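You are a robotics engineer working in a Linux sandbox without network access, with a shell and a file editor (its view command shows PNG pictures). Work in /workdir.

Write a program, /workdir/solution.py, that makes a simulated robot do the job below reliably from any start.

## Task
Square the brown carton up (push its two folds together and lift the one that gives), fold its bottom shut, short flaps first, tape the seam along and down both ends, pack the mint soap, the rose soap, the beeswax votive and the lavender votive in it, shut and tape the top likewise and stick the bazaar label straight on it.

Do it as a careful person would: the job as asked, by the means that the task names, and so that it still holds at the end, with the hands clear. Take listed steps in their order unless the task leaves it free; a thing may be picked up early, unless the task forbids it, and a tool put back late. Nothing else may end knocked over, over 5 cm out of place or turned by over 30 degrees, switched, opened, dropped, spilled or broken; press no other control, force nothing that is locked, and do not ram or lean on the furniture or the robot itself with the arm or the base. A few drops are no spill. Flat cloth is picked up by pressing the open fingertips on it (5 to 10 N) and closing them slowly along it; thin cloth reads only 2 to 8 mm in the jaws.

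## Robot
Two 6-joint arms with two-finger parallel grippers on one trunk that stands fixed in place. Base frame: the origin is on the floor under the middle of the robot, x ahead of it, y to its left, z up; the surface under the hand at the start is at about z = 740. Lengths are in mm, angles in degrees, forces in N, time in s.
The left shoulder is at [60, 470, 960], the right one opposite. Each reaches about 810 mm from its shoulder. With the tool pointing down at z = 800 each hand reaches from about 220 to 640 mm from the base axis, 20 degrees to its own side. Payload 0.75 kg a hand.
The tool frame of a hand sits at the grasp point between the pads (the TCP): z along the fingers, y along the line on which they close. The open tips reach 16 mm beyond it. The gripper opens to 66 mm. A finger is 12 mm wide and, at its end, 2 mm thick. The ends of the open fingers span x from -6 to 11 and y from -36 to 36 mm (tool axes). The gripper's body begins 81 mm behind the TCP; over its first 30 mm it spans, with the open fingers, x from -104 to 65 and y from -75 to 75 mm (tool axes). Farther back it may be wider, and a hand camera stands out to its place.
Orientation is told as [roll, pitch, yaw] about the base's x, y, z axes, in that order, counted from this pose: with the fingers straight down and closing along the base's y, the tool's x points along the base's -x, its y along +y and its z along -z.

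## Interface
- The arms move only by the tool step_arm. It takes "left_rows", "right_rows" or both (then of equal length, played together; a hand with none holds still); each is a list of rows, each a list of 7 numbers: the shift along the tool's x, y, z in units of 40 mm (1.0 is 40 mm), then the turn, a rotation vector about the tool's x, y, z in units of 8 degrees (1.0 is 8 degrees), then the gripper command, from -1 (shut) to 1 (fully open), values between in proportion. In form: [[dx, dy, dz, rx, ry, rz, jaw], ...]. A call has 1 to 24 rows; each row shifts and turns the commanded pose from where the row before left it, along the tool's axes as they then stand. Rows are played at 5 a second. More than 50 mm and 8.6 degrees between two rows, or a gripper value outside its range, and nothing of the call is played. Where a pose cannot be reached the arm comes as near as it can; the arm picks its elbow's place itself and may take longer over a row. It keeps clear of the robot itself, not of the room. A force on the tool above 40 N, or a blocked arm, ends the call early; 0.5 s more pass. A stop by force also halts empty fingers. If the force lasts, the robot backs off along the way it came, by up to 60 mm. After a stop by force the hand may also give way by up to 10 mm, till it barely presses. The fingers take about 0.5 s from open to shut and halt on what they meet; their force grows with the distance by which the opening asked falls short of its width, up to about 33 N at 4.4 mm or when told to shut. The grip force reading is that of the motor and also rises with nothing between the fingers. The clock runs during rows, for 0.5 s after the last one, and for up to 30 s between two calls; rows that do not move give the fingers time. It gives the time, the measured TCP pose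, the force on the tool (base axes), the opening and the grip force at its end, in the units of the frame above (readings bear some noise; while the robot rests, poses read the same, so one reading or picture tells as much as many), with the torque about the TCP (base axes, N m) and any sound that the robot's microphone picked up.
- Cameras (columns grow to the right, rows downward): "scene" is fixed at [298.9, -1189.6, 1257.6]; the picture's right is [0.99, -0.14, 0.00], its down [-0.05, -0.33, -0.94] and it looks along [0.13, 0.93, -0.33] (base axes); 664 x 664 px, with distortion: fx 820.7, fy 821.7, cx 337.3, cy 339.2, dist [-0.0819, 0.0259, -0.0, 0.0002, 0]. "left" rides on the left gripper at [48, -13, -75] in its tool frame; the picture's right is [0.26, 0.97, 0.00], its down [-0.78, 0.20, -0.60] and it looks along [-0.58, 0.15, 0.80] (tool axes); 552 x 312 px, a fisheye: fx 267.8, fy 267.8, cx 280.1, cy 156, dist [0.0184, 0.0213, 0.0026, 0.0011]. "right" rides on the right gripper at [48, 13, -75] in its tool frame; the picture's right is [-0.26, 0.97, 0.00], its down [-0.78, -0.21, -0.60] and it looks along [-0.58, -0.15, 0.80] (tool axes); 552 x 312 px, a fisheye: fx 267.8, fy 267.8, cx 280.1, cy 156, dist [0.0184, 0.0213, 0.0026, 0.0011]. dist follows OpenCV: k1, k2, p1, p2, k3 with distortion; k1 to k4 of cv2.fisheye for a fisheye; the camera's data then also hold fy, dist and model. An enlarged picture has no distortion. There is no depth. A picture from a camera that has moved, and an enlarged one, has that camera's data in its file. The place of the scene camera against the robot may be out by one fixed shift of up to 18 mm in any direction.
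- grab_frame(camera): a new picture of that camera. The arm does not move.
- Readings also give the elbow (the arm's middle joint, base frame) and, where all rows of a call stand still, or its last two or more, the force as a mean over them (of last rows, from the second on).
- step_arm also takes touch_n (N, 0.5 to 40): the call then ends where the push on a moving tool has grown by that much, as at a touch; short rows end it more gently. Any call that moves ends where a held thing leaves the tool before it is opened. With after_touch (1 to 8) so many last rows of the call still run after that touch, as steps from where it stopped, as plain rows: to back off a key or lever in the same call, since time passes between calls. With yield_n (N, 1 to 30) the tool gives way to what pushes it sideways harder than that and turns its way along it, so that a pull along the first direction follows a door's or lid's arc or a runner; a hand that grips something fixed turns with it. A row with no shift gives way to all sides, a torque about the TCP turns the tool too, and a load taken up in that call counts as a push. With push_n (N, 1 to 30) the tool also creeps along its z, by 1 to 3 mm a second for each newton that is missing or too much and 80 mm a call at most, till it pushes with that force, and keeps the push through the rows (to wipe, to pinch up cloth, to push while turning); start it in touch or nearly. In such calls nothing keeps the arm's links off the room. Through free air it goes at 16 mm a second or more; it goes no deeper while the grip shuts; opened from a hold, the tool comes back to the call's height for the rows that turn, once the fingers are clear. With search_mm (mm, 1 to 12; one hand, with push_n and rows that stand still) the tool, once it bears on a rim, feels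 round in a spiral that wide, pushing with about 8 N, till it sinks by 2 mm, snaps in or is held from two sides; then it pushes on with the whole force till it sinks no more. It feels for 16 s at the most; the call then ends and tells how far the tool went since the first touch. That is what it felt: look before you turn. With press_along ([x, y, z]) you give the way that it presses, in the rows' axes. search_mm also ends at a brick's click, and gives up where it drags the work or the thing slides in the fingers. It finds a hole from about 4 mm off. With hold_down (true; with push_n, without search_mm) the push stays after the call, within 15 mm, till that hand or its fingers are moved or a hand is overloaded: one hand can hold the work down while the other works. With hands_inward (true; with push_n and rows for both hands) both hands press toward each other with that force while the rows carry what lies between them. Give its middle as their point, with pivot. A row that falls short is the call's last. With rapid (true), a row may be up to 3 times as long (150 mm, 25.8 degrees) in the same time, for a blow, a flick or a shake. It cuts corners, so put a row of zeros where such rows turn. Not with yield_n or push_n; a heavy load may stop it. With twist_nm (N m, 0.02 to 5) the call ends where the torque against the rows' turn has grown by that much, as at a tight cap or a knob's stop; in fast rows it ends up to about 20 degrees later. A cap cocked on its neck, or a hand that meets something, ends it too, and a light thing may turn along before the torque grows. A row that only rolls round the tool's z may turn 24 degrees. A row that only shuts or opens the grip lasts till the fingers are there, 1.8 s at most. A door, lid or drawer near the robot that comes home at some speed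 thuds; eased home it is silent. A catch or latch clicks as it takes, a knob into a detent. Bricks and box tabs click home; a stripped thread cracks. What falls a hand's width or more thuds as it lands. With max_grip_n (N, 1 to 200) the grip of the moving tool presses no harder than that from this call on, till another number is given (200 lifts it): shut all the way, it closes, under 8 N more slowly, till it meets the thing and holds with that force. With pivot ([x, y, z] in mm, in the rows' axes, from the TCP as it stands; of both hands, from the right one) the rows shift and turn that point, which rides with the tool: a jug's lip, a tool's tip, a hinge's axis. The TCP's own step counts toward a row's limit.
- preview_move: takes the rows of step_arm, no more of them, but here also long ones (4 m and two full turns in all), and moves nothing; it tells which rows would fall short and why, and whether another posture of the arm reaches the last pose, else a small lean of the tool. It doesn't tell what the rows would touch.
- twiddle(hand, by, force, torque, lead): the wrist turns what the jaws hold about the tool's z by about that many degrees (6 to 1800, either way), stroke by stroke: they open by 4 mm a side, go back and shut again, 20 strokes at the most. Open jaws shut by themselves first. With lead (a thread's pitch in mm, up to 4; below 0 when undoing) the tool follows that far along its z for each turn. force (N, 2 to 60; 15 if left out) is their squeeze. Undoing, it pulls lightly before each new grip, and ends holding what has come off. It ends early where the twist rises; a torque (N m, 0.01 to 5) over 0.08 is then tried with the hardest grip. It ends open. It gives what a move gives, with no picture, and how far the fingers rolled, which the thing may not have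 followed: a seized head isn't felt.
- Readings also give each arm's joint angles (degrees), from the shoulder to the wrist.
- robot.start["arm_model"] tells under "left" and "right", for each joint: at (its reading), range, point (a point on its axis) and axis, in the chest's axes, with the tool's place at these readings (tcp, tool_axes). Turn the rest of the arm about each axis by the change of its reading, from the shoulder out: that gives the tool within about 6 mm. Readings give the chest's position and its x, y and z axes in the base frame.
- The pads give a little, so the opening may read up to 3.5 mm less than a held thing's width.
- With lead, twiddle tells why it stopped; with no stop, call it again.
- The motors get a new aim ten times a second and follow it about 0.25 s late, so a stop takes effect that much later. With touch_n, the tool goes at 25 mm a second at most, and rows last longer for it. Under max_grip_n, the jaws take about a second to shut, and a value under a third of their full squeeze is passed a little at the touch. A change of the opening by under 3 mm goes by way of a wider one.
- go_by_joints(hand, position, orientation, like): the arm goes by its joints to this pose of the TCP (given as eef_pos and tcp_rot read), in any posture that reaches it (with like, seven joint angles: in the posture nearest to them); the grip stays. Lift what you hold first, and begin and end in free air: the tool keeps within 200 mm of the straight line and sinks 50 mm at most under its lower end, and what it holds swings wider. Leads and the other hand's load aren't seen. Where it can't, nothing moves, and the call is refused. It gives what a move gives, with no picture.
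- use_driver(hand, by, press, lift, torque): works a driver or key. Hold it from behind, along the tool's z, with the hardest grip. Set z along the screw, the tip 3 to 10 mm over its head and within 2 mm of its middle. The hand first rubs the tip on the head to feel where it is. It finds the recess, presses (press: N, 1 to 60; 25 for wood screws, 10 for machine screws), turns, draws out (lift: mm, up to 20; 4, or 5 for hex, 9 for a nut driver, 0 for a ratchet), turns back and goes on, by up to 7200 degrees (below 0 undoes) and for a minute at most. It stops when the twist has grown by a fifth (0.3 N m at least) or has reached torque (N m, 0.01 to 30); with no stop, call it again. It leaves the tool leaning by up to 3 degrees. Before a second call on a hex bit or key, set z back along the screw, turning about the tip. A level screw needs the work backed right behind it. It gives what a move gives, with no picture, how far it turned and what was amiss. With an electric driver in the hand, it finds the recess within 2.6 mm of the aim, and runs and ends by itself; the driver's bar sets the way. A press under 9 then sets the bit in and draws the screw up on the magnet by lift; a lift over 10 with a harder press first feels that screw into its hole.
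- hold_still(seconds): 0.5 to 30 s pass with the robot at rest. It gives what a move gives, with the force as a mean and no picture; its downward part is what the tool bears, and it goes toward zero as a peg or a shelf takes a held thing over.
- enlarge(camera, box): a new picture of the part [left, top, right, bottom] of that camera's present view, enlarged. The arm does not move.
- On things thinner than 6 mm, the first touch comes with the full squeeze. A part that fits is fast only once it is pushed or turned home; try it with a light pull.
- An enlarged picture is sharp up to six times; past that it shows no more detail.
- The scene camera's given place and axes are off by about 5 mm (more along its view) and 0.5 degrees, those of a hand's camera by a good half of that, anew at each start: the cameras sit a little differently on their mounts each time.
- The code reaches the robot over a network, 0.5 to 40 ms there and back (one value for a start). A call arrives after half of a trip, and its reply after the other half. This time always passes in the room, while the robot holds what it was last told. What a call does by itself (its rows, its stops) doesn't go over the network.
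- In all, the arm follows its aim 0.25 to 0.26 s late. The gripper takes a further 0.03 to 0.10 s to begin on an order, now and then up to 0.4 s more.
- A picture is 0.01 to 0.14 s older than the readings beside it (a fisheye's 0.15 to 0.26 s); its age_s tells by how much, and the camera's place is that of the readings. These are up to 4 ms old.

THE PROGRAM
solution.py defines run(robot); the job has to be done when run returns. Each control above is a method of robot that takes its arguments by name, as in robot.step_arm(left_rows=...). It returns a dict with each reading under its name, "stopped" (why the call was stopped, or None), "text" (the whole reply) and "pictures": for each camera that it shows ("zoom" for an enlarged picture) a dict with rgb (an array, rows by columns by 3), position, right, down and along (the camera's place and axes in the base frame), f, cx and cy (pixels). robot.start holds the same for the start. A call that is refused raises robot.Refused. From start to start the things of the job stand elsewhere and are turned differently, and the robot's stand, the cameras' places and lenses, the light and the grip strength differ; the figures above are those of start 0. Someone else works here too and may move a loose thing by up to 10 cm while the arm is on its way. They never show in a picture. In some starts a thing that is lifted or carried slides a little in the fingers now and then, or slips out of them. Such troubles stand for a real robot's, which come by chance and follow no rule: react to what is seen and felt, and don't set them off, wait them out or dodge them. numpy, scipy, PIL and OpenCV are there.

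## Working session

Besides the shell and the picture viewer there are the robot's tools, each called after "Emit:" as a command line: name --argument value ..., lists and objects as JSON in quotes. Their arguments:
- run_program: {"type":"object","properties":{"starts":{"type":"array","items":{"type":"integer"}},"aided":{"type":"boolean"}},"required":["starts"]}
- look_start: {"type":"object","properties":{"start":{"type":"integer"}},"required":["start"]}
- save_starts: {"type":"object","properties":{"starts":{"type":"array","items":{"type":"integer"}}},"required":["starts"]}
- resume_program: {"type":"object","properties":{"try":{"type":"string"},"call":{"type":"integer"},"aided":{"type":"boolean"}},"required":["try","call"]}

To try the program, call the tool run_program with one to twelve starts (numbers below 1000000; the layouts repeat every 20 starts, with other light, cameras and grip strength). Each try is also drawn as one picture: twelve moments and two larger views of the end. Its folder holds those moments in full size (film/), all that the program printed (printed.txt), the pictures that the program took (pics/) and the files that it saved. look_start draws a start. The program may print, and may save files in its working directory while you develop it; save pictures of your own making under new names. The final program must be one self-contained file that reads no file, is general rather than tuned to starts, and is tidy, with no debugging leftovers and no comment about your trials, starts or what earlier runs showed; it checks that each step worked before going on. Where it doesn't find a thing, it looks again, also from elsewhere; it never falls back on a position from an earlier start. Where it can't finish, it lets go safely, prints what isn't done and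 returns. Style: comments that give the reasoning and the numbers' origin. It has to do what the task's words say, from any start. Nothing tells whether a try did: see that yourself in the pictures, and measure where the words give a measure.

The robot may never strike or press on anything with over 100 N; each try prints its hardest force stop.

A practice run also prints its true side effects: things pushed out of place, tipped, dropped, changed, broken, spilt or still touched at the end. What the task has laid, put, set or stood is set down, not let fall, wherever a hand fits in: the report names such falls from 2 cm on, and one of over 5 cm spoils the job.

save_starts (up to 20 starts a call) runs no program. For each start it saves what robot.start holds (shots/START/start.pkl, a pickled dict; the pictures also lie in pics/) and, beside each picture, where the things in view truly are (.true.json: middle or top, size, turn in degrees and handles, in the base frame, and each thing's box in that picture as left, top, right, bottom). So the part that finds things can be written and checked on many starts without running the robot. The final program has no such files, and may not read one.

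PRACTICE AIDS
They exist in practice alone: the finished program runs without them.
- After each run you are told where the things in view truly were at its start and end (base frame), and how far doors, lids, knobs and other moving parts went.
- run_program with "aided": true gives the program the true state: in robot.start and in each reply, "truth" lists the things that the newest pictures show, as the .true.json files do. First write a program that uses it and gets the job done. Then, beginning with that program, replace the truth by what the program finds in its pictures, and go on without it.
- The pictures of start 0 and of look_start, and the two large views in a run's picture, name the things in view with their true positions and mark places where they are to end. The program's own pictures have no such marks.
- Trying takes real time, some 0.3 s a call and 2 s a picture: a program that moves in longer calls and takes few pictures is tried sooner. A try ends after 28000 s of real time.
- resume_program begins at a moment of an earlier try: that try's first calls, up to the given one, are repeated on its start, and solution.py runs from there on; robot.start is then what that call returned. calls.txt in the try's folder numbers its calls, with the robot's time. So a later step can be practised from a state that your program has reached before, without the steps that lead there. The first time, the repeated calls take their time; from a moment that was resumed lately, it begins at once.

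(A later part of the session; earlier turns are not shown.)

```bash
cd /workdir && ls && cat tp.py gunx.py exp.py
```

```text
__pycache__
an.py
dry.py
exp.py
fl.py
gunx.py
last.sh
lay.py
mk.sh
mont.py
pics
runs
shots
solution.py
sq.py
src
start0
tp.py
ut.py
O3=np.zeros(3)
def gplay(b,C,e,W,mm=10,**k):
    """W: (s,z,phi,push along e,push down)"""
    Rr=b.right; P=[(Rr.p,Rr.R,Rr.push)]+[(*gun_tcp(C+e*w[0]+Z*w[1],e,w[2]),e*w[3]-Z*w[4]) for w in W]
    return b.play({'right':rows_of(P,0,mm)},**k)
def tape_test(b):
    Rr=b.right; Rr.bias+=vec(0,-.35,-.2,0,0,0); Rr.restart(*Rr.neutral())
    C,m=seam(b); e=heading(m); log(C,m); M=C+Z*10; C=C-Z*6+e*4
    T=lambda s,z,phi: gun_tcp(C+e*s+Z*z,e,phi)
    for n in [n for n in b.room if 'gun' in n]: del b.room[n]
    W=[T(-145,45,-5),T(-135,-40,10),T(-122,12,5),T(0,12,0),T(125,12,-45),T(125,-50,-45)]
    strain,q=best_posture('right',W[:3]); log(strain,q)
    b.move('right',(Rr.p+Z*150,))
    b.go('right',*W[0],like=q); G=lambda *W,**k: gplay(b,C,e,W,**k)
    G((-138,-40,10,0,0)); G((-124,-40,10,6,0),(-124,-40,10,6.1,0)); b.show('press',['right']); b.snap('touch',M-e*110,120); b.carton()
    G((-124,-5,9,5,0),mm=6); b.show('up',['right']); b.snap('up',M-e*110,120); b.carton()
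    G((-121,12,5,3,0),(-112,20,2,2,0),(-100,20,0,2,0),mm=6); b.snap('over',M-e*110,120); b.carton()
    b.feel({'right':-Z},40,step=3,lag=3); dz=Rr.at[2]-T(-100,12,0)[0][2]; log('dz',dz); C=C+Z*dz
    G((-100,12,0,2,8),(0,12,-5,2,8)); b.show('top',['right']); b.snap('top',M-e*60,140); b.carton()
    L=b.left; L.restart(*L.neutral()); b.move('left',(L.p+Z*50,),(L.p+Z*60+Y*100,)); b.snap('free',M,160); b.carton('left gone')
    G((50,12,-25,2,8),(105,12,-45,2,8)); b.show('end',['right']); b.snap('end',M+e*60,160); b.carton(); guninfo(b)
    G((118,9,-45,1,4),(125,0,-45,0,2),(125,-10,-45,-1,2),(125,-55,-45,-1,2),mm=6); b.show('down',['right']); b.snap('down',M+e*60,160); b.carton()
    G((125,-55,-30,-2,2),mm=6); b.show('tilt',['right']); b.snap('tilt',M+e*60,160); b.carton()
    G((128,-60,-15,-2,2),mm=6); b.show('tilt',['right']); b.snap('tilt',M+e*60,160); b.carton()
    G((160,-60,-15,0,0),mm=6); b.show('away',['right']); b.snap('away',M+e*60,160); b.carton()
BETA=35
def gun_axes(m,phi):
    f=math.radians(phi); a=-Z*math.cos(f)+m*math.sin(f); c=-Z*math.sin(f)-m*math.cos(f)
    return np.column_stack([a,c,np.cross(a,c)])
GRIP=vec(-48,-17.3,-5); ROLLER=vec(141.5,-50.5,0)
def gun_tcp(P,m,phi):
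    G=gun_axes(m,phi); return P+G@(GRIP-ROLLER), G@aim(0,BETA+4)
def take_gun(b,G,yaw):
    Rr=b.right; A=turn(Z,yaw); p=G+A@GRIP; R=aim(yaw,BETA)
    b.swing('right',p-R[:,2]*70+Z*30,R)
    b.move('right',(p-R[:,2]*50,None,50),(p,),speed=80)
    b.move('right',(None,None,0),(None,),(None,),(None,)); b.show('grip',['right'])
    b.move('right',(Rr.p+Z*150,),speed=80)
def guninfo(b,tag=''):
    t=b.truth['red tape gun']; log(f'[{b.n}] gun',tag,t['centre'],t['yaw'],t['tilt'],t['handles'],'red tape gun' in b.fresh,[ (n,x) for n,x in b.truth.items() if 'tape' in n and n!='red tape gun' and n in b.fresh])
def run(robot):
    b=Dev(robot); b.look(); b.world()
    b.move('right',(None,None,60),max_grip_n=200)
    take_gun(b,vec(498,-456,769),8); guninfo(b)
    if b.right.opening<10: return
    tape_test(b)
```

```bash
cd /workdir && cat src/kin.py src/cam.py src/room.py
```

```text
import math
import re
from collections import namedtuple
import numpy as np
import cv2
from scipy.spatial.transform import Rotation as Rot

X, Y, Z = np.eye(3)
DOWN = np.diag([-1.0, 1.0, -1.0])      # the tool's axes at roll = pitch = yaw = 0
SIDE = {"left": 1.0, "right": -1.0}


def vec(*a):
    return np.array(a, float)


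def unit(v):
    v = np.asarray(v, float)
    return v / np.linalg.norm(v)


def turn(axis, deg):
    return Rot.from_rotvec(unit(axis) * math.radians(deg)).as_matrix()


def rotvec(R):
    return np.degrees(Rot.from_matrix(R).as_rotvec())


def from_rotvec(v):
    return Rot.from_rotvec(np.radians(v)).as_matrix()


def from_rpy(rpy):
    return Rot.from_euler("xyz", rpy, degrees=True).as_matrix() @ DOWN


def to_rpy(R):
    return Rot.from_matrix(R @ DOWN).as_euler("xyz", degrees=True)


def heading(deg):
    return vec(math.cos(math.radians(deg)), math.sin(math.radians(deg)), 0)


def azimuth(v):
    return math.degrees(math.atan2(v[1], v[0]))


def wrap(deg, period=360.0):
    return (deg + period / 2) % period - period / 2


def aim(az, lean, roll=0.0):
    """Tool axes with the fingers leaning from straight down toward azimuth az, then rolled."""
    return turn(Z, az) @ turn(Y, -lean) @ DOWN @ turn(Z, roll)


def blend(R0, R1, t):
    return R0 @ from_rotvec(rotvec(R0.T @ R1) * t)


def axes(z, y):
    """Tool axes from the fingers' direction and, as near as can be, the closing line."""
    z = unit(z)
    y = unit(y - z * np.dot(y, z))
    return np.column_stack([np.cross(y, z), y, z])


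# Link lengths and joint ranges as arm_model gives them.
UPPER, UPPER_BEND, FORE, HAND = math.hypot(60, 300), math.degrees(math.atan2(60, 300)), 300.0, 199.8
Q_LOW, Q_HIGH = vec(-175, -104, 2, -175, -105, -175), vec(175, 70, 178, 175, 126, 175)


def shoulder(hand):
    return vec(60, 470 * SIDE[hand], 960)


def links(hand, q):
    """Points on, and directions of, the six joint axes; and the tool's pose."""
    s = -SIDE[hand]
    R1 = turn(Z, s * q[0])
    R2 = R1 @ turn(Y, q[1])
    elbow = shoulder(hand) + R2 @ vec(60, 0, 300)
    R3 = R2 @ turn(Y, q[2] - 90)
    wrist = elbow + R3 @ X * FORE
    R4 = R3 @ turn(X, s * q[3])
    R5 = R4 @ turn(Y, q[4])
    R = R5 @ turn(X, s * q[5]) @ turn(Y, -90) @ DOWN
    points = np.array([shoulder(hand), shoulder(hand), elbow, wrist, wrist, wrist])
    dirs = np.array([s * Z, R1 @ Y, R1 @ Y, s * R3 @ X, R4 @ Y, s * R5 @ X])
    return points, dirs, wrist + R[:, 2] * HAND, R


def postures(hand, p, R):
    """Joint angles (elbow up, both ways of the wrist) for a tool pose; none if out of reach."""
    s = -SIDE[hand]
    w = p - R[:, 2] * HAND - shoulder(hand)
    d = np.linalg.norm(w)
    if not 60 < d < UPPER + FORE:
        return []
    rise = math.degrees(math.atan2(w[2], math.hypot(w[0], w[1])))
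    at_shoulder = math.degrees(math.acos((UPPER ** 2 + d * d - FORE ** 2) / (2 * UPPER * d)))
    at_elbow = math.degrees(math.acos((UPPER ** 2 + FORE ** 2 - d * d) / (2 * UPPER * FORE)))
    q1, q2, q3 = azimuth(w), 90 - rise - at_shoulder - UPPER_BEND, 180 - at_elbow + UPPER_BEND
    M = (turn(Z, q1) @ turn(Y, q2 + q3 - 90)).T @ R @ DOWN @ turn(Y, 90)
    b = math.degrees(math.acos(np.clip(M[0, 0], -1, 1)))
    a, c = math.degrees(math.atan2(M[1, 0], -M[2, 0])), math.degrees(math.atan2(M[0, 1], M[0, 2]))
    return [vec(s * q1, q2, q3, s * a, b, s * c),
            vec(s * q1, q2, q3, s * wrap(a + 180), -b, s * wrap(c + 180))]


class View:
    """A picture with its camera: turns points of the base frame into pixels and pixels into rays."""

    def __init__(self, pic):
        self.rgb = np.ascontiguousarray(pic["rgb"])
        self.p = np.array(pic["position"], float)
        u, _, vt = np.linalg.svd(np.column_stack([pic["right"], pic["down"], pic["along"]]))
        self.R = u @ vt
        self.f = vec(pic["f"], pic.get("fy") or pic["f"])
        self.c = vec(pic["cx"], pic["cy"])
        self.model = pic.get("model")
        self.k = np.array(pic["dist"], float) if self.model else np.zeros(5)

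    def _bend(self, a):
        k, a2 = self.k, a * a
        if self.model == "fisheye":
            return a * (1 + a2 * (k[0] + a2 * (k[1] + a2 * (k[2] + a2 * k[3]))))
        return a * (1 + a2 * (k[0] + a2 * (k[1] + a2 * k[4])))

    def pixels(self, points):
        c = (np.asarray(points, float) - self.p) @ self.R
        r = np.maximum(np.hypot(c[..., 0], c[..., 1]), 1e-9)
        if self.model == "fisheye":
            a = np.minimum(np.arctan2(r, c[..., 2]), 1.5)
        else:
            a = np.minimum(r / np.maximum(c[..., 2], 1e-6), 1.2 if self.model else 50)
        return c[..., :2] * (self._bend(a) / r)[..., None] * self.f + self.c

    def rays(self, pixels):
        m = (np.asarray(pixels, float) - self.c) / self.f
        r = np.maximum(np.hypot(m[..., 0], m[..., 1]), 1e-9)
        a = r.copy()
        for _ in range(8):
            a -= (self._bend(a) - r) * 1e-4 / (self._bend(a + 1e-4) - self._bend(a))
        if self.model != "fisheye":
            a = np.arctan(a)
        return np.concatenate([m * (np.sin(a) / r)[..., None], np.cos(a)[..., None]], -1) @ self.R.T

    def on_level(self, pixels, z):
        d = self.rays(pixels)
        return self.p + d * ((z - self.p[2]) / np.minimum(d[..., 2], -1e-3))[..., None]


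Box = namedtuple("Box", "p R half")
TABLE_Z = 740.0


def block(centre, yaw, size):
    return Box(np.array(centre, float), turn(Z, yaw), np.array(size, float) / 2)


def hand_balls(hand, jaw):
    """Balls (x, y, z, radius) in the tool's frame that cover the hand."""
    balls = [(48, -13 * SIDE[hand], -75, 18), (-55, 0, -125, 22), (-92, 10, -112, 27), (-92, -10, -112, 27),
             (0, 0, -130, 35), (0, 0, -165, 33), (0, 0, -200, 38)]
    for s in (-1, 1):
        y = jaw / 2
        balls += [(2, s * (y + 1), 10, 6), (2, s * (y + 4), -6, 11), (0, s * (y + 5), -72, 16)]
        for x in (-1, 1):
            balls += [(7 * x, s * (y + 10), -28, 12), (16 * x, s * (y + 13), -52, 14),
                      (18 * x, s * 20, -96, 18), (12 * x, s * 58, -96, 18)]
    return np.array(balls, float)


def spins(axis, deg):
    return Rot.from_rotvec(np.radians(deg)[:, None] * axis).as_matrix()


def arm_balls(hand, qs, carried):
    """Centres and radii of the balls round an arm and what it carries, for many postures at once."""
    qs, s = np.atleast_2d(qs), -SIDE[hand]
    R1 = spins(Z, s * qs[:, 0])
    elbow = shoulder(hand) + R1 @ spins(Y, qs[:, 1]) @ vec(60, 0, 300)
    R3 = R1 @ spins(Y, qs[:, 1] + qs[:, 2] - 90)
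    wrist = elbow + R3[:, :, 0] * FORE
    R = R3 @ spins(X, s * qs[:, 3]) @ spins(Y, qs[:, 4]) @ spins(X, s * qs[:, 5]) @ turn(Y, -90) @ DOWN
    on_hand = (wrist + R[:, :, 2] * HAND)[:, None] + carried[:, :3] @ R.transpose(0, 2, 1)
    on_arm = np.stack([elbow + (wrist - elbow) * t for t in np.arange(0, 0.9, 1 / 7)], 1)
    return np.concatenate([on_hand, on_arm], 1), np.concatenate([carried[:, 3], np.full(7, 36.0)])


def box_gaps(box, points):
    d = np.abs((points - box.p) @ box.R) - box.half
    return np.linalg.norm(np.maximum(d, 0), axis=-1) + np.minimum(d.max(-1), 0)


class Room(dict):
    """The things to keep clear of, as boxes by name."""

    def __init__(self):
        super().__init__(table=block((600, 0, TABLE_Z - 200), 0, (2000, 3000, 400)),
                         stand=block((-128, 0, 633), 0, (600, 1400, 400)))

    def gaps(self, hand, qs, carried, other=None, skip=()):
        """The least gap to each thing (and to the other arm's balls), for each posture."""
        points, radii = arm_balls(hand, qs, carried)
        found = {name: (box_gaps(box, points) - radii).min(1) for name, box in self.items()
                 if not name.startswith(tuple(skip))}
        if other is not None:
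            apart = np.linalg.norm(points[:, :, None] - other[0], axis=-1) - radii[:, None] - other[1]
            found["other arm"] = apart.min((1, 2))
        return found

    def route(self, hand, start, goal, carried, other, margin=28.0):
        """Postures to pass through from start to goal with that margin, which dwindles only near the ends."""
        weight = vec(1, 1, 0.8, 0.3, 0.45, 0.25)
        ends = np.array([start, goal])
        at_ends = np.array(list(self.gaps(hand, ends, carried, other).values()))
        end_points = arm_balls(hand, ends, carried)[0]

        def free(qs):
            gaps = np.array(list(self.gaps(hand, qs, carried, other).values()))
            away = np.linalg.norm(arm_balls(hand, qs, carried)[0][:, None] - end_points, axis=-1).max(-1)
            return np.all(gaps >= np.minimum(margin, (at_ends[:, None] - 3 + 0.15 * away).min(-1)), axis=0)

        def length(*qs):
            return sum(np.linalg.norm((b - a) * weight) for a, b in zip(qs, qs[1:]))

        def joined(a, b):
            return free(np.linspace(a, b, int(length(a, b) / 1.5) + 2)).all()

        if joined(start, goal):
            return [goal]
        rng = np.random.default_rng(0)
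        for spread in (10, 20, 35):
            vias = start + (goal - start) * rng.uniform(-0.1, 1.1, (300, 1)).clip(0, 1)
            vias = np.clip(vias + rng.normal(0, spread, (300, 6)), Q_LOW + 5, Q_HIGH - 5)
            vias = sorted(vias[free(vias)], key=lambda q: length(start, q, goal))[:80]
            firsts, lasts = [], []
            for q in vias:
                reached, leads_on = joined(start, q), joined(q, goal)
                if reached and leads_on:
                    return [q, goal]
                firsts += [q] * int(reached)
                lasts += [q] * int(leads_on)
            for a, b in sorted(((a, b) for a in firsts for b in lasts), key=lambda w: length(start, *w, goal))[:80]:
                if joined(a, b):
                    return [a, b, goal]
        return None
```

```bash
cd /workdir && cat src/mot.py src/box.py src/dev.py
```

```text
class Trouble(Exception):
    """A step that cannot go on; the message tells what was seen or felt."""


# Half the dead band of each joint in degrees: how far friction lets it trail its command.
DEAD_BAND = vec(0.14, 0.62, 0.4, 0.2, 0.22, 0.2)
SAG = vec(0, -0.8, -0.42, 0, 0, 0)      # and what the arm's own weight adds to that
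STIFF = vec(72, 330, 280, 40, 80, 20)      # each joint's stiffness, N m a radian
ROW_MM, ROW_DEG = 36.0, 6.2          # a row's limits (50 mm, 8.6 degrees), less room for that lead
OPEN, SHUT = 66.0, 0.0
Row = namedtuple("Row", "p R jaw push q", defaults=(None, None))


def nearest_posture(hand, p, R, q):
    found = [a for a in postures(hand, p, R) if np.all(a > Q_LOW + 1) and np.all(a < Q_HIGH - 1)]
    return min(found, key=lambda a: np.abs(a - q).sum()) if found else None


def between(poses, mm=40.0, deg=8.0):
    """The poses with others filled in along the straight legs."""
    out = [poses[0]]
    for (p0, R0), (p1, R1) in zip(poses, poses[1:]):
        n = math.ceil(max(np.linalg.norm(p1 - p0) / mm, np.linalg.norm(rotvec(R0.T @ R1)) / deg, 0.1))
        out += [(p0 + (p1 - p0) * k / n, blend(R0, R1, k / n)) for k in range(1, n + 1)]
    return out


def best_posture(hand, poses):
    """(strain, first posture) of the easier way of the wrist through the poses; strain is inf if neither does."""
    best, dense = (math.inf, None), between(poses)
    for first in postures(hand, *dense[0]):
        q, strain = first, 0.0
        for p, R in dense:
            new = min(postures(hand, p, R), key=lambda a: np.abs(a - q).sum(), default=None)
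            if new is None or np.abs(new - q).max() > 40 or np.any((new < Q_LOW + 4) | (new > Q_HIGH - 4)):
                break
            q = new
            # A stretched elbow and a straight wrist are where the arm follows worst.
            strain = max(strain, (45 - q[2]) / 15, (28 - abs(q[4])) / 15, 0.2 * (q[4] < 0))
        else:
            best = min(best, (strain, first), key=lambda a: a[0])
    return best


class Arm:
    """What one arm was last told: the wanted pose, and the command that leads it by the friction."""

    def __init__(self, hand, reply):
        self.hand = hand
        self.bias = SAG.copy()
        self.push = np.zeros(3)
        self.load = np.zeros((0, 4))
        self.jaw = min(OPEN, reply[hand + "_opening"])
        self.read(reply)
        self.restart(*self.neutral())

    def neutral(self):
        """The command that would hold the tool where it stands."""
        q = nearest_posture(self.hand, self.at, self.axes, self.joints)
        return links(self.hand, (self.joints if q is None else q) + self.bias)[2:]

    def read(self, reply):
        h = self.hand
        self.at, self.axes = np.array(reply[h + "_eef_pos"], float), from_rpy(reply[h + "_tcp_rot"])
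        self.joints = np.delete(np.array(reply[h + "_joint angles"], float), 2)
        self.force = np.array(reply.get(h + "_mean force", reply[h + "_wrist_force"]), float)
        self.opening = reply[h + "_opening"]

    def restart(self, p, R):
        """The command is known to be this pose; what is wanted is where the tool stands."""
        self.sent = (np.array(p, float), R)
        self.p, self.R, self.q = self.at.copy(), self.axes.copy(), self.joints.copy()
        q = nearest_posture(self.hand, *self.sent, self.joints)
        self.lead = np.zeros(6) if q is None else np.clip((q - self.joints - self.bias) / DEAD_BAND, -1, 1)

    def resync(self):
        """After a move through free air: the command must be the one that leaves the tool here."""
        q = nearest_posture(self.hand, self.at, self.axes, self.joints)
        self.p, self.R, self.q = self.at.copy(), self.axes.copy(), self.joints.copy() if q is None else q
        self.sent = links(self.hand, self.q + self.bias + self.lead * DEAD_BAND)[2:]

    def plan(self, way, speed, spin):
        """Straight legs through the waypoints (p, R, jaw), each of which may be None, as rows."""
        p0, R0, jaw, rows = self.p, self.R, self.jaw, []
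        for w in way:
            p, R, j = (*w, None, None)[:3]
            p, R = p0 if p is None else np.array(p, float), R0 if R is None else R
            jaw = jaw if j is None else j
            v = rotvec(R0.T @ R)
            n = max(1, math.ceil(np.linalg.norm(p - p0) / min(ROW_MM, speed / 5) - 1e-6),
                    math.ceil(np.linalg.norm(v) / min(ROW_DEG, spin / 5) - 1e-6))
            rows += [Row(p0 + (p - p0) * k / n, R0 @ from_rotvec(v * k / n), jaw) for k in range(1, n + 1)]
            p0, R0 = p, R
        return rows

    def balls(self, jaw=None):
        width = max(self.jaw, self.opening) if jaw is None else jaw
        return np.vstack([hand_balls(self.hand, width), self.load])

    def glide(self, start, goal, jaw, speed, spin):
        """Rows that turn all joints evenly to a posture, which also passes the wrist's dead point."""
        poses = [links(self.hand, start + (goal - start) * t)[2:] for t in np.linspace(0, 1, 41)]
        cost = [max(np.linalg.norm(b[0] - a[0]) / min(ROW_MM, speed / 5),
                    np.linalg.norm(rotvec(a[1].T @ b[1])) / min(ROW_DEG, spin / 5),
                    np.abs(goal - start).max() / 40 / 12, 1e-6) for a, b in zip(poses, poses[1:])]
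        total = np.concatenate([[0], np.cumsum(cost)])
        ts = np.interp(np.linspace(0, total[-1], math.ceil(total[-1]) + 1)[1:], total, np.linspace(0, 1, 41))
        return [Row(*links(self.hand, q)[2:], jaw, q=q) for q in (start + (goal - start) * t for t in ts)]

    def commands(self, rows):
        """Each wanted pose with the command for it, or Trouble where the arm cannot follow."""
        q0, lead, out = self.q, self.lead, []
        for p, R, jaw, push, q in rows:
            push = self.push if push is None else push
            q = nearest_posture(self.hand, p, R, q0) if q is None else q
            if q is None or np.abs(q - q0).max() > 45:
                raise Trouble(f"the {self.hand} arm cannot reach {np.round(p)} that way")
            lead = np.clip(lead + (q - q0) / 0.12, -1, 1)
            points, dirs = links(self.hand, q)[:2]
            load = np.degrees(np.cross(dirs, p - points) @ push / 1000 / STIFF)
            out.append(dict(p=p, R=R, q=q, jaw=jaw, lead=lead, push=push,
                            sent=links(self.hand, q + self.bias + lead * DEAD_BAND + load)[2:]))
            q0 = q
        return out

    def rows(self, steps):
        (p0, R0), out = self.sent, []
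        for s in steps:
            p, R = s["sent"]
            shift, spin = R0.T @ (p - p0), rotvec(R0.T @ R)
            shift *= min(1, 49.5 / max(np.linalg.norm(shift), 1e-9))
            spin *= min(1, 8.5 / max(np.linalg.norm(spin), 1e-9))
            p0, R0 = s["sent"] = p0 + R0 @ shift, R0 @ from_rotvec(spin)
            out.append([float(a) for a in (*shift / 40, *spin / 8, np.clip(s["jaw"] / 33 - 1, -1, 1))])
        return out

    def played(self, steps, stop):
        last = steps[-1]
        if not stop:
            self.p, self.R, self.q, self.lead, self.sent = (last[k] for k in ("p", "R", "q", "lead", "sent"))
            self.jaw, self.push = last["jaw"], last["push"]
            return
        row = re.search(r"row (\d+)", stop)
        k = min(int(row.group(1)), len(steps)) - 1 if row else len(steps) - 1
        self.jaw = steps[k]["jaw"]
        if "measured one" in stop:
            return self.restart(*self.neutral())
        (p0, R0), (p1, R1) = self.sent if k == 0 else steps[k - 1]["sent"], steps[k]["sent"]
        d = p1 - p0
        t = np.dot(self.neutral()[0] - p0, d) / np.dot(d, d) if np.dot(d, d) > 0.01 else 1.0
        self.restart(p0 + d * t, R0 @ from_rotvec(rotvec(R0.T @ R1) * np.clip(t, 0, 1)))


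class Body:
    """The robot's calls, with both arms' poses kept in the base frame."""

    def __init__(self, robot):
        self.robot = robot
        self.room = Room()
        self.arms = {h: Arm(h, robot.start) for h in SIDE}
        self.left, self.right = self.arms["left"], self.arms["right"]

    def call(self, name, **arguments):
        reply = getattr(self.robot, name)(**arguments)
        if "left_eef_pos" in reply:
            for arm in self.arms.values():
                arm.read(reply)
        return reply

    def play(self, rows, **options):
        """Plays wanted poses, row by row, for one hand or both. Returns why it stopped, if it did."""
        n = max(map(len, rows.values()))
        steps = {h: self.arms[h].commands(r + r[-1:] * (n - len(r))) for h, r in rows.items()}
        for i in range(0, n, 24):
            part = {h: s[i:i + 24] for h, s in steps.items()}
            lists = {h + "_rows": self.arms[h].rows(s) for h, s in part.items()}
            stop = self.call("step_arm", **lists, **options)["stopped"]
            for h, s in part.items():
                self.arms[h].played(s, stop)
            if stop:
                return stop
        return None

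    def move(self, hand, *way, speed=150.0, spin=31.0, **options):
        return self.play({hand: self.arms[hand].plan(way, speed, spin)}, **options)

    def move_both(self, left, right, speed=150.0, spin=31.0, **options):
        return self.play({"left": self.left.plan(left, speed, spin),
                          "right": self.right.plan(right, speed, spin)}, **options)

    def other(self, hand):
        arm = self.left if hand == "right" else self.right
        points, radii = arm_balls(arm.hand, arm.q, arm.balls())
        return points[0], radii

    def go(self, hand, p, R, jaw=None, like=None, speed=180.0, spin=31.0):
        """Goes to a pose through free air, round what stands in the room."""
        arm = self.arms[hand]
        jaw = arm.jaw if jaw is None else jaw
        q = nearest_posture(hand, np.array(p, float), R, arm.q if like is None else like)
        way = q is not None and self.room.route(hand, arm.q, q, arm.balls(max(jaw, arm.opening)), self.other(hand))
        if not way:
            raise Trouble(f"the {hand} arm finds no way to {np.round(p)}")
        legs = zip([arm.q] + way, way)
        stop = self.play({hand: [row for a, b in legs for row in arm.glide(a, b, jaw, speed, spin)]})
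        if not stop and np.linalg.norm(arm.at - arm.p) > 3:
            arm.resync()
        return stop

    def swing(self, hand, p, R, like=None):
        """Goes by the joints, which also makes the command known exactly."""
        arm = self.arms[hand]
        q = nearest_posture(hand, np.array(p, float), R, arm.q if like is None else like)
        if q is None:
            raise Trouble(f"the {hand} arm cannot reach {np.round(p)}")
        stop = self.call("go_by_joints", hand=hand, position=[float(a) for a in p],
                         orientation=[float(a) for a in to_rpy(R)],
                         like=[float(a) for a in np.insert(q, 2, 0)])["stopped"]
        if stop:
            arm.restart(*arm.neutral())
        else:
            arm.restart(p, R)
            arm.p, arm.R, arm.q = np.array(p, float), R, q
        return stop

    def settle(self, *hands, within=1.5):
        """In free air: takes out what is left between the wanted pose and the readings."""
        for _ in range(3):
            rows = {}
            for arm in (self.arms[h] for h in hands):
                if np.linalg.norm(arm.p - arm.at) > within:
                    error = arm.q - arm.joints
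                    off = np.abs(error) > 0.12
                    # Only a joint that was pulled the right way and fell short shows a lasting load.
                    arm.bias += np.where(off & (arm.lead * error > 0), np.clip(error, -1, 1), 0)
                    arm.lead = np.where(off, np.sign(error), arm.lead)
                    rows[arm.hand] = [Row(arm.p, arm.R, arm.jaw)]
            if not rows:
                return
            self.play(rows)

    def feel(self, ways, reach, step=3.0, lag=3.5):
        """Steps each hand along its way till it is held up; returns the hands that were.

        Friction makes the force reading jump by 10 N in free air, so a touch is told by the tool
        falling behind its command instead. A hand that touches is left pressing by about lag mm.
        """
        going, held, free = dict(ways), set(), {h: [] for h in ways}
        for _ in range(math.ceil(reach / step)):
            before = {h: self.arms[h].at.copy() for h in going}
            if self.play({h: [Row(self.arms[h].p + d * step, self.arms[h].R, self.arms[h].jaw)]
                          for h, d in going.items()}):
                return held | set(going)
            for h, d in list(going.items()):
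                arm = self.arms[h]
                behind = np.dot(arm.p - arm.at, d)
                if np.dot(arm.at - before[h], d) > 0.45 * step:
                    free[h].append(behind)
                elif behind > lag + np.median(free[h][-3:] or [7.0]):
                    held.add(h)
                    del going[h]
            if not going:
                break
        return held

    def look(self, camera="scene", box=None):
        if box is None:
            return View(self.call("grab_frame", camera=camera)["pictures"][camera])
        return View(self.call("enlarge", camera=camera, box=[int(a) for a in box])["pictures"]["zoom"])


def sind(deg):
    return math.sin(math.radians(deg))


def cosd(deg):
    return math.cos(math.radians(deg))


def tcp(tip, R):
    """The tool's place when the fingertips' middle is at tip."""
    return tip - R[:, 2] * 16


LONG, WIDE, WALL, FLAP, BOARD = 220.0, 150.0, 101.0, 75.0, 3.4


class Carton:
    """The standing carton. Side k faces heading(yaw + 90 k): the even ones are the ends, with the short flaps."""

    def __init__(self, p, yaw, rim):
        self.p, self.yaw, self.rim = vec(p[0], p[1], 0), yaw, rim
        self.folds = [0.0] * 4       # each upper flap's angle from upright, inward

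    def out(self, k):
        return heading(self.yaw + 90 * k)

    def hinge(self, k):
        return self.p + self.out(k) * (WIDE if k % 2 else LONG) / 2 + Z * (self.rim - (0 if k % 2 else BOARD))

    def on_flap(self, k, angle, r):
        """The point on the outer face of a flap at r from its hinge."""
        o = self.out(k)
        return self.hinge(k) + r * (Z * cosd(angle) - o * sind(angle)) + BOARD * (o * cosd(angle) + Z * sind(angle))

    def flap_box(self, k, angle):
        R = turn(Z, self.yaw + 90 * k) @ turn(Y, -angle)
        return Box(self.hinge(k) + R @ vec(BOARD / 2, 0, FLAP / 2), R, vec(BOARD, LONG if k % 2 else WIDE, FLAP) / 2)

    def boxes(self):
        found = {f"carton flap {k}": self.flap_box(k, self.folds[k]) for k in range(4)}
        for k in range(4):
            centre = self.hinge(k) * vec(1, 1, 0) + Z * (self.rim + TABLE_Z) / 2
            found[f"carton wall {k}"] = block(centre, self.yaw + 90 * k,
                                              (2 * BOARD, LONG if k % 2 else WIDE, self.rim - TABLE_Z))
        return found


def follow(hand, poses, q):
    """The postures along the poses from q on."""
    qs = []
    for p, R in between(poses):
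        q = min(postures(hand, p, R), key=lambda a: np.abs(a - q).sum())
        qs.append(q)
    return np.array(qs)


def pick(body, hand, ways, jaw=SHUT, skip=(), enough=25.0, other=None):
    """Of several (poses, merit), the one the arm follows best and with most room: (worth, gap, poses, posture)."""
    best = (-math.inf, -math.inf, None, None)
    for poses, merit in ways:
        strain, q = best_posture(hand, poses)
        if q is not None and merit + enough - 20 * strain > best[0]:
            gaps = body.room.gaps(hand, follow(hand, poses, q), body.arms[hand].balls(jaw), other, skip)
            gap = min(g.min() for g in gaps.values())
            best = max(best, (merit + min(gap, enough) - 20 * strain, gap, poses, q), key=lambda a: a[0])
    return best


import pickle
np.set_printoptions(suppress=True, linewidth=200, precision=1)
LOG = open('log.txt', 'w')
def log(*a): print(*a, file=LOG, flush=True)
class Dev(Body):
    def __init__(s, robot):
        s.n = 0; s.truth = {}; s.r = robot.start; s.fresh=set()
        for t in robot.start.get('truth') or []: s.truth[t['name']] = t
        s.scene = View(robot.start['pictures']['scene']) if 'scene' in robot.start.get('pictures', {}) else None
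        super().__init__(robot)
        for h,a in s.arms.items():
            if robot.start[h+'_gripper_force']>5 and a.opening<60: a.jaw=0
    def call(s, name, **k):
        s.n += 1
        r = super().call(name, **k)
        if 'left_eef_pos' in r: s.r = r
        pickle.dump((s.n,name,k,{a:x for a,x in r.items() if a not in('pictures','arm_model')}),REC); REC.flush()
        if r.get('pictures'): s.fresh=set(t['name'] for t in r.get('truth') or [])
        for t in r.get('truth') or []: s.truth[t['name']] = t
        if r.get('stopped'): log(f'  [{s.n}] STOP', r['stopped'][:75], s.left.at if 'left_rows' in k else '', s.right.at if 'right_rows' in k else '')
        for l in r['text'].split('\n'):
            if any(w in l for w in ('sound', 'heard', 'microphone', 'short')): log(f'  [{s.n}]', l[:200])
        return r
    def feel(s, ways, *a, **k):
        s.trace = {h: [] for h in ways}; s.ways = ways
        r = super().feel(ways, *a, **k)
        for h in ways: log(f'[{s.n}] feel', h, h in r, s.arms[h].at, 'lag', np.array(s.trace[h]), 'F', s.arms[h].force)
        s.trace = None
        return r
    trace = None
    def play(s, rows, **k):
        r = super().play(rows, **k)
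        if s.trace:
            for h in rows:
                if h in s.trace: s.trace[h].append(np.dot(s.arms[h].p - s.arms[h].at, s.ways[h]))
        return r
    def show(s, tag='', hands=SIDE):
        for h in hands:
            a = s.arms[h]
            log(f"[{s.n}] {tag} {h[0]} p={a.at} e={a.at - a.p} F={a.force} o={a.opening} q={a.joints.round(0).astype(int)}")
    def snap(s, name, centre=None, half=230, cam='scene'):
        if cam == 'scene' and centre is not None:
            if s.scene is None: s.scene = s.look()
            c = s.scene.pixels(centre); r = s.scene.f[0] * half / np.linalg.norm(s.scene.p - centre)
            r = min(r, 331); c = np.clip(c, r, 663 - r)
            v = s.look('scene', [c[0] - r, c[1] - r, c[0] + r, c[1] + r])
        else:
            v = s.look(cam)
        cv2.imwrite(f's{s.n:03d}_{name}.jpg', v.rgb[..., ::-1])
        return v
    def carton(s, tag=''):
        c = s.truth.get('brown carton')
        short = lambda n: ''.join(w[0] for w in n.split()[2:])
        log(f'[{s.n}] {tag}', ' '.join(f"{short(n)}={t['now']:.0f}" for n, t in sorted(s.truth.items()) if 'now' in t and n in s.fresh),
            (c['centre'], c['yaw'], c['tilt']) if c and 'brown carton' in s.fresh else '')
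    def world(s, carton=True):
        """obstacles from the truth"""
        for n,t in s.truth.items():
            if 'size' in t and 'centre' in t and 'carton' not in n and 'gun' not in n: s.room[n]=block(t['centre'],t['yaw'],np.maximum(t['size'],4))
        if 'red tape gun' in s.truth and s.truth['red tape gun']['centre'][2]<790:
            t=s.truth['red tape gun']; s.room['gun']=block(t['centre'],t['yaw'],(307,125,58))
REC=open('rec.pkl','wb')
```

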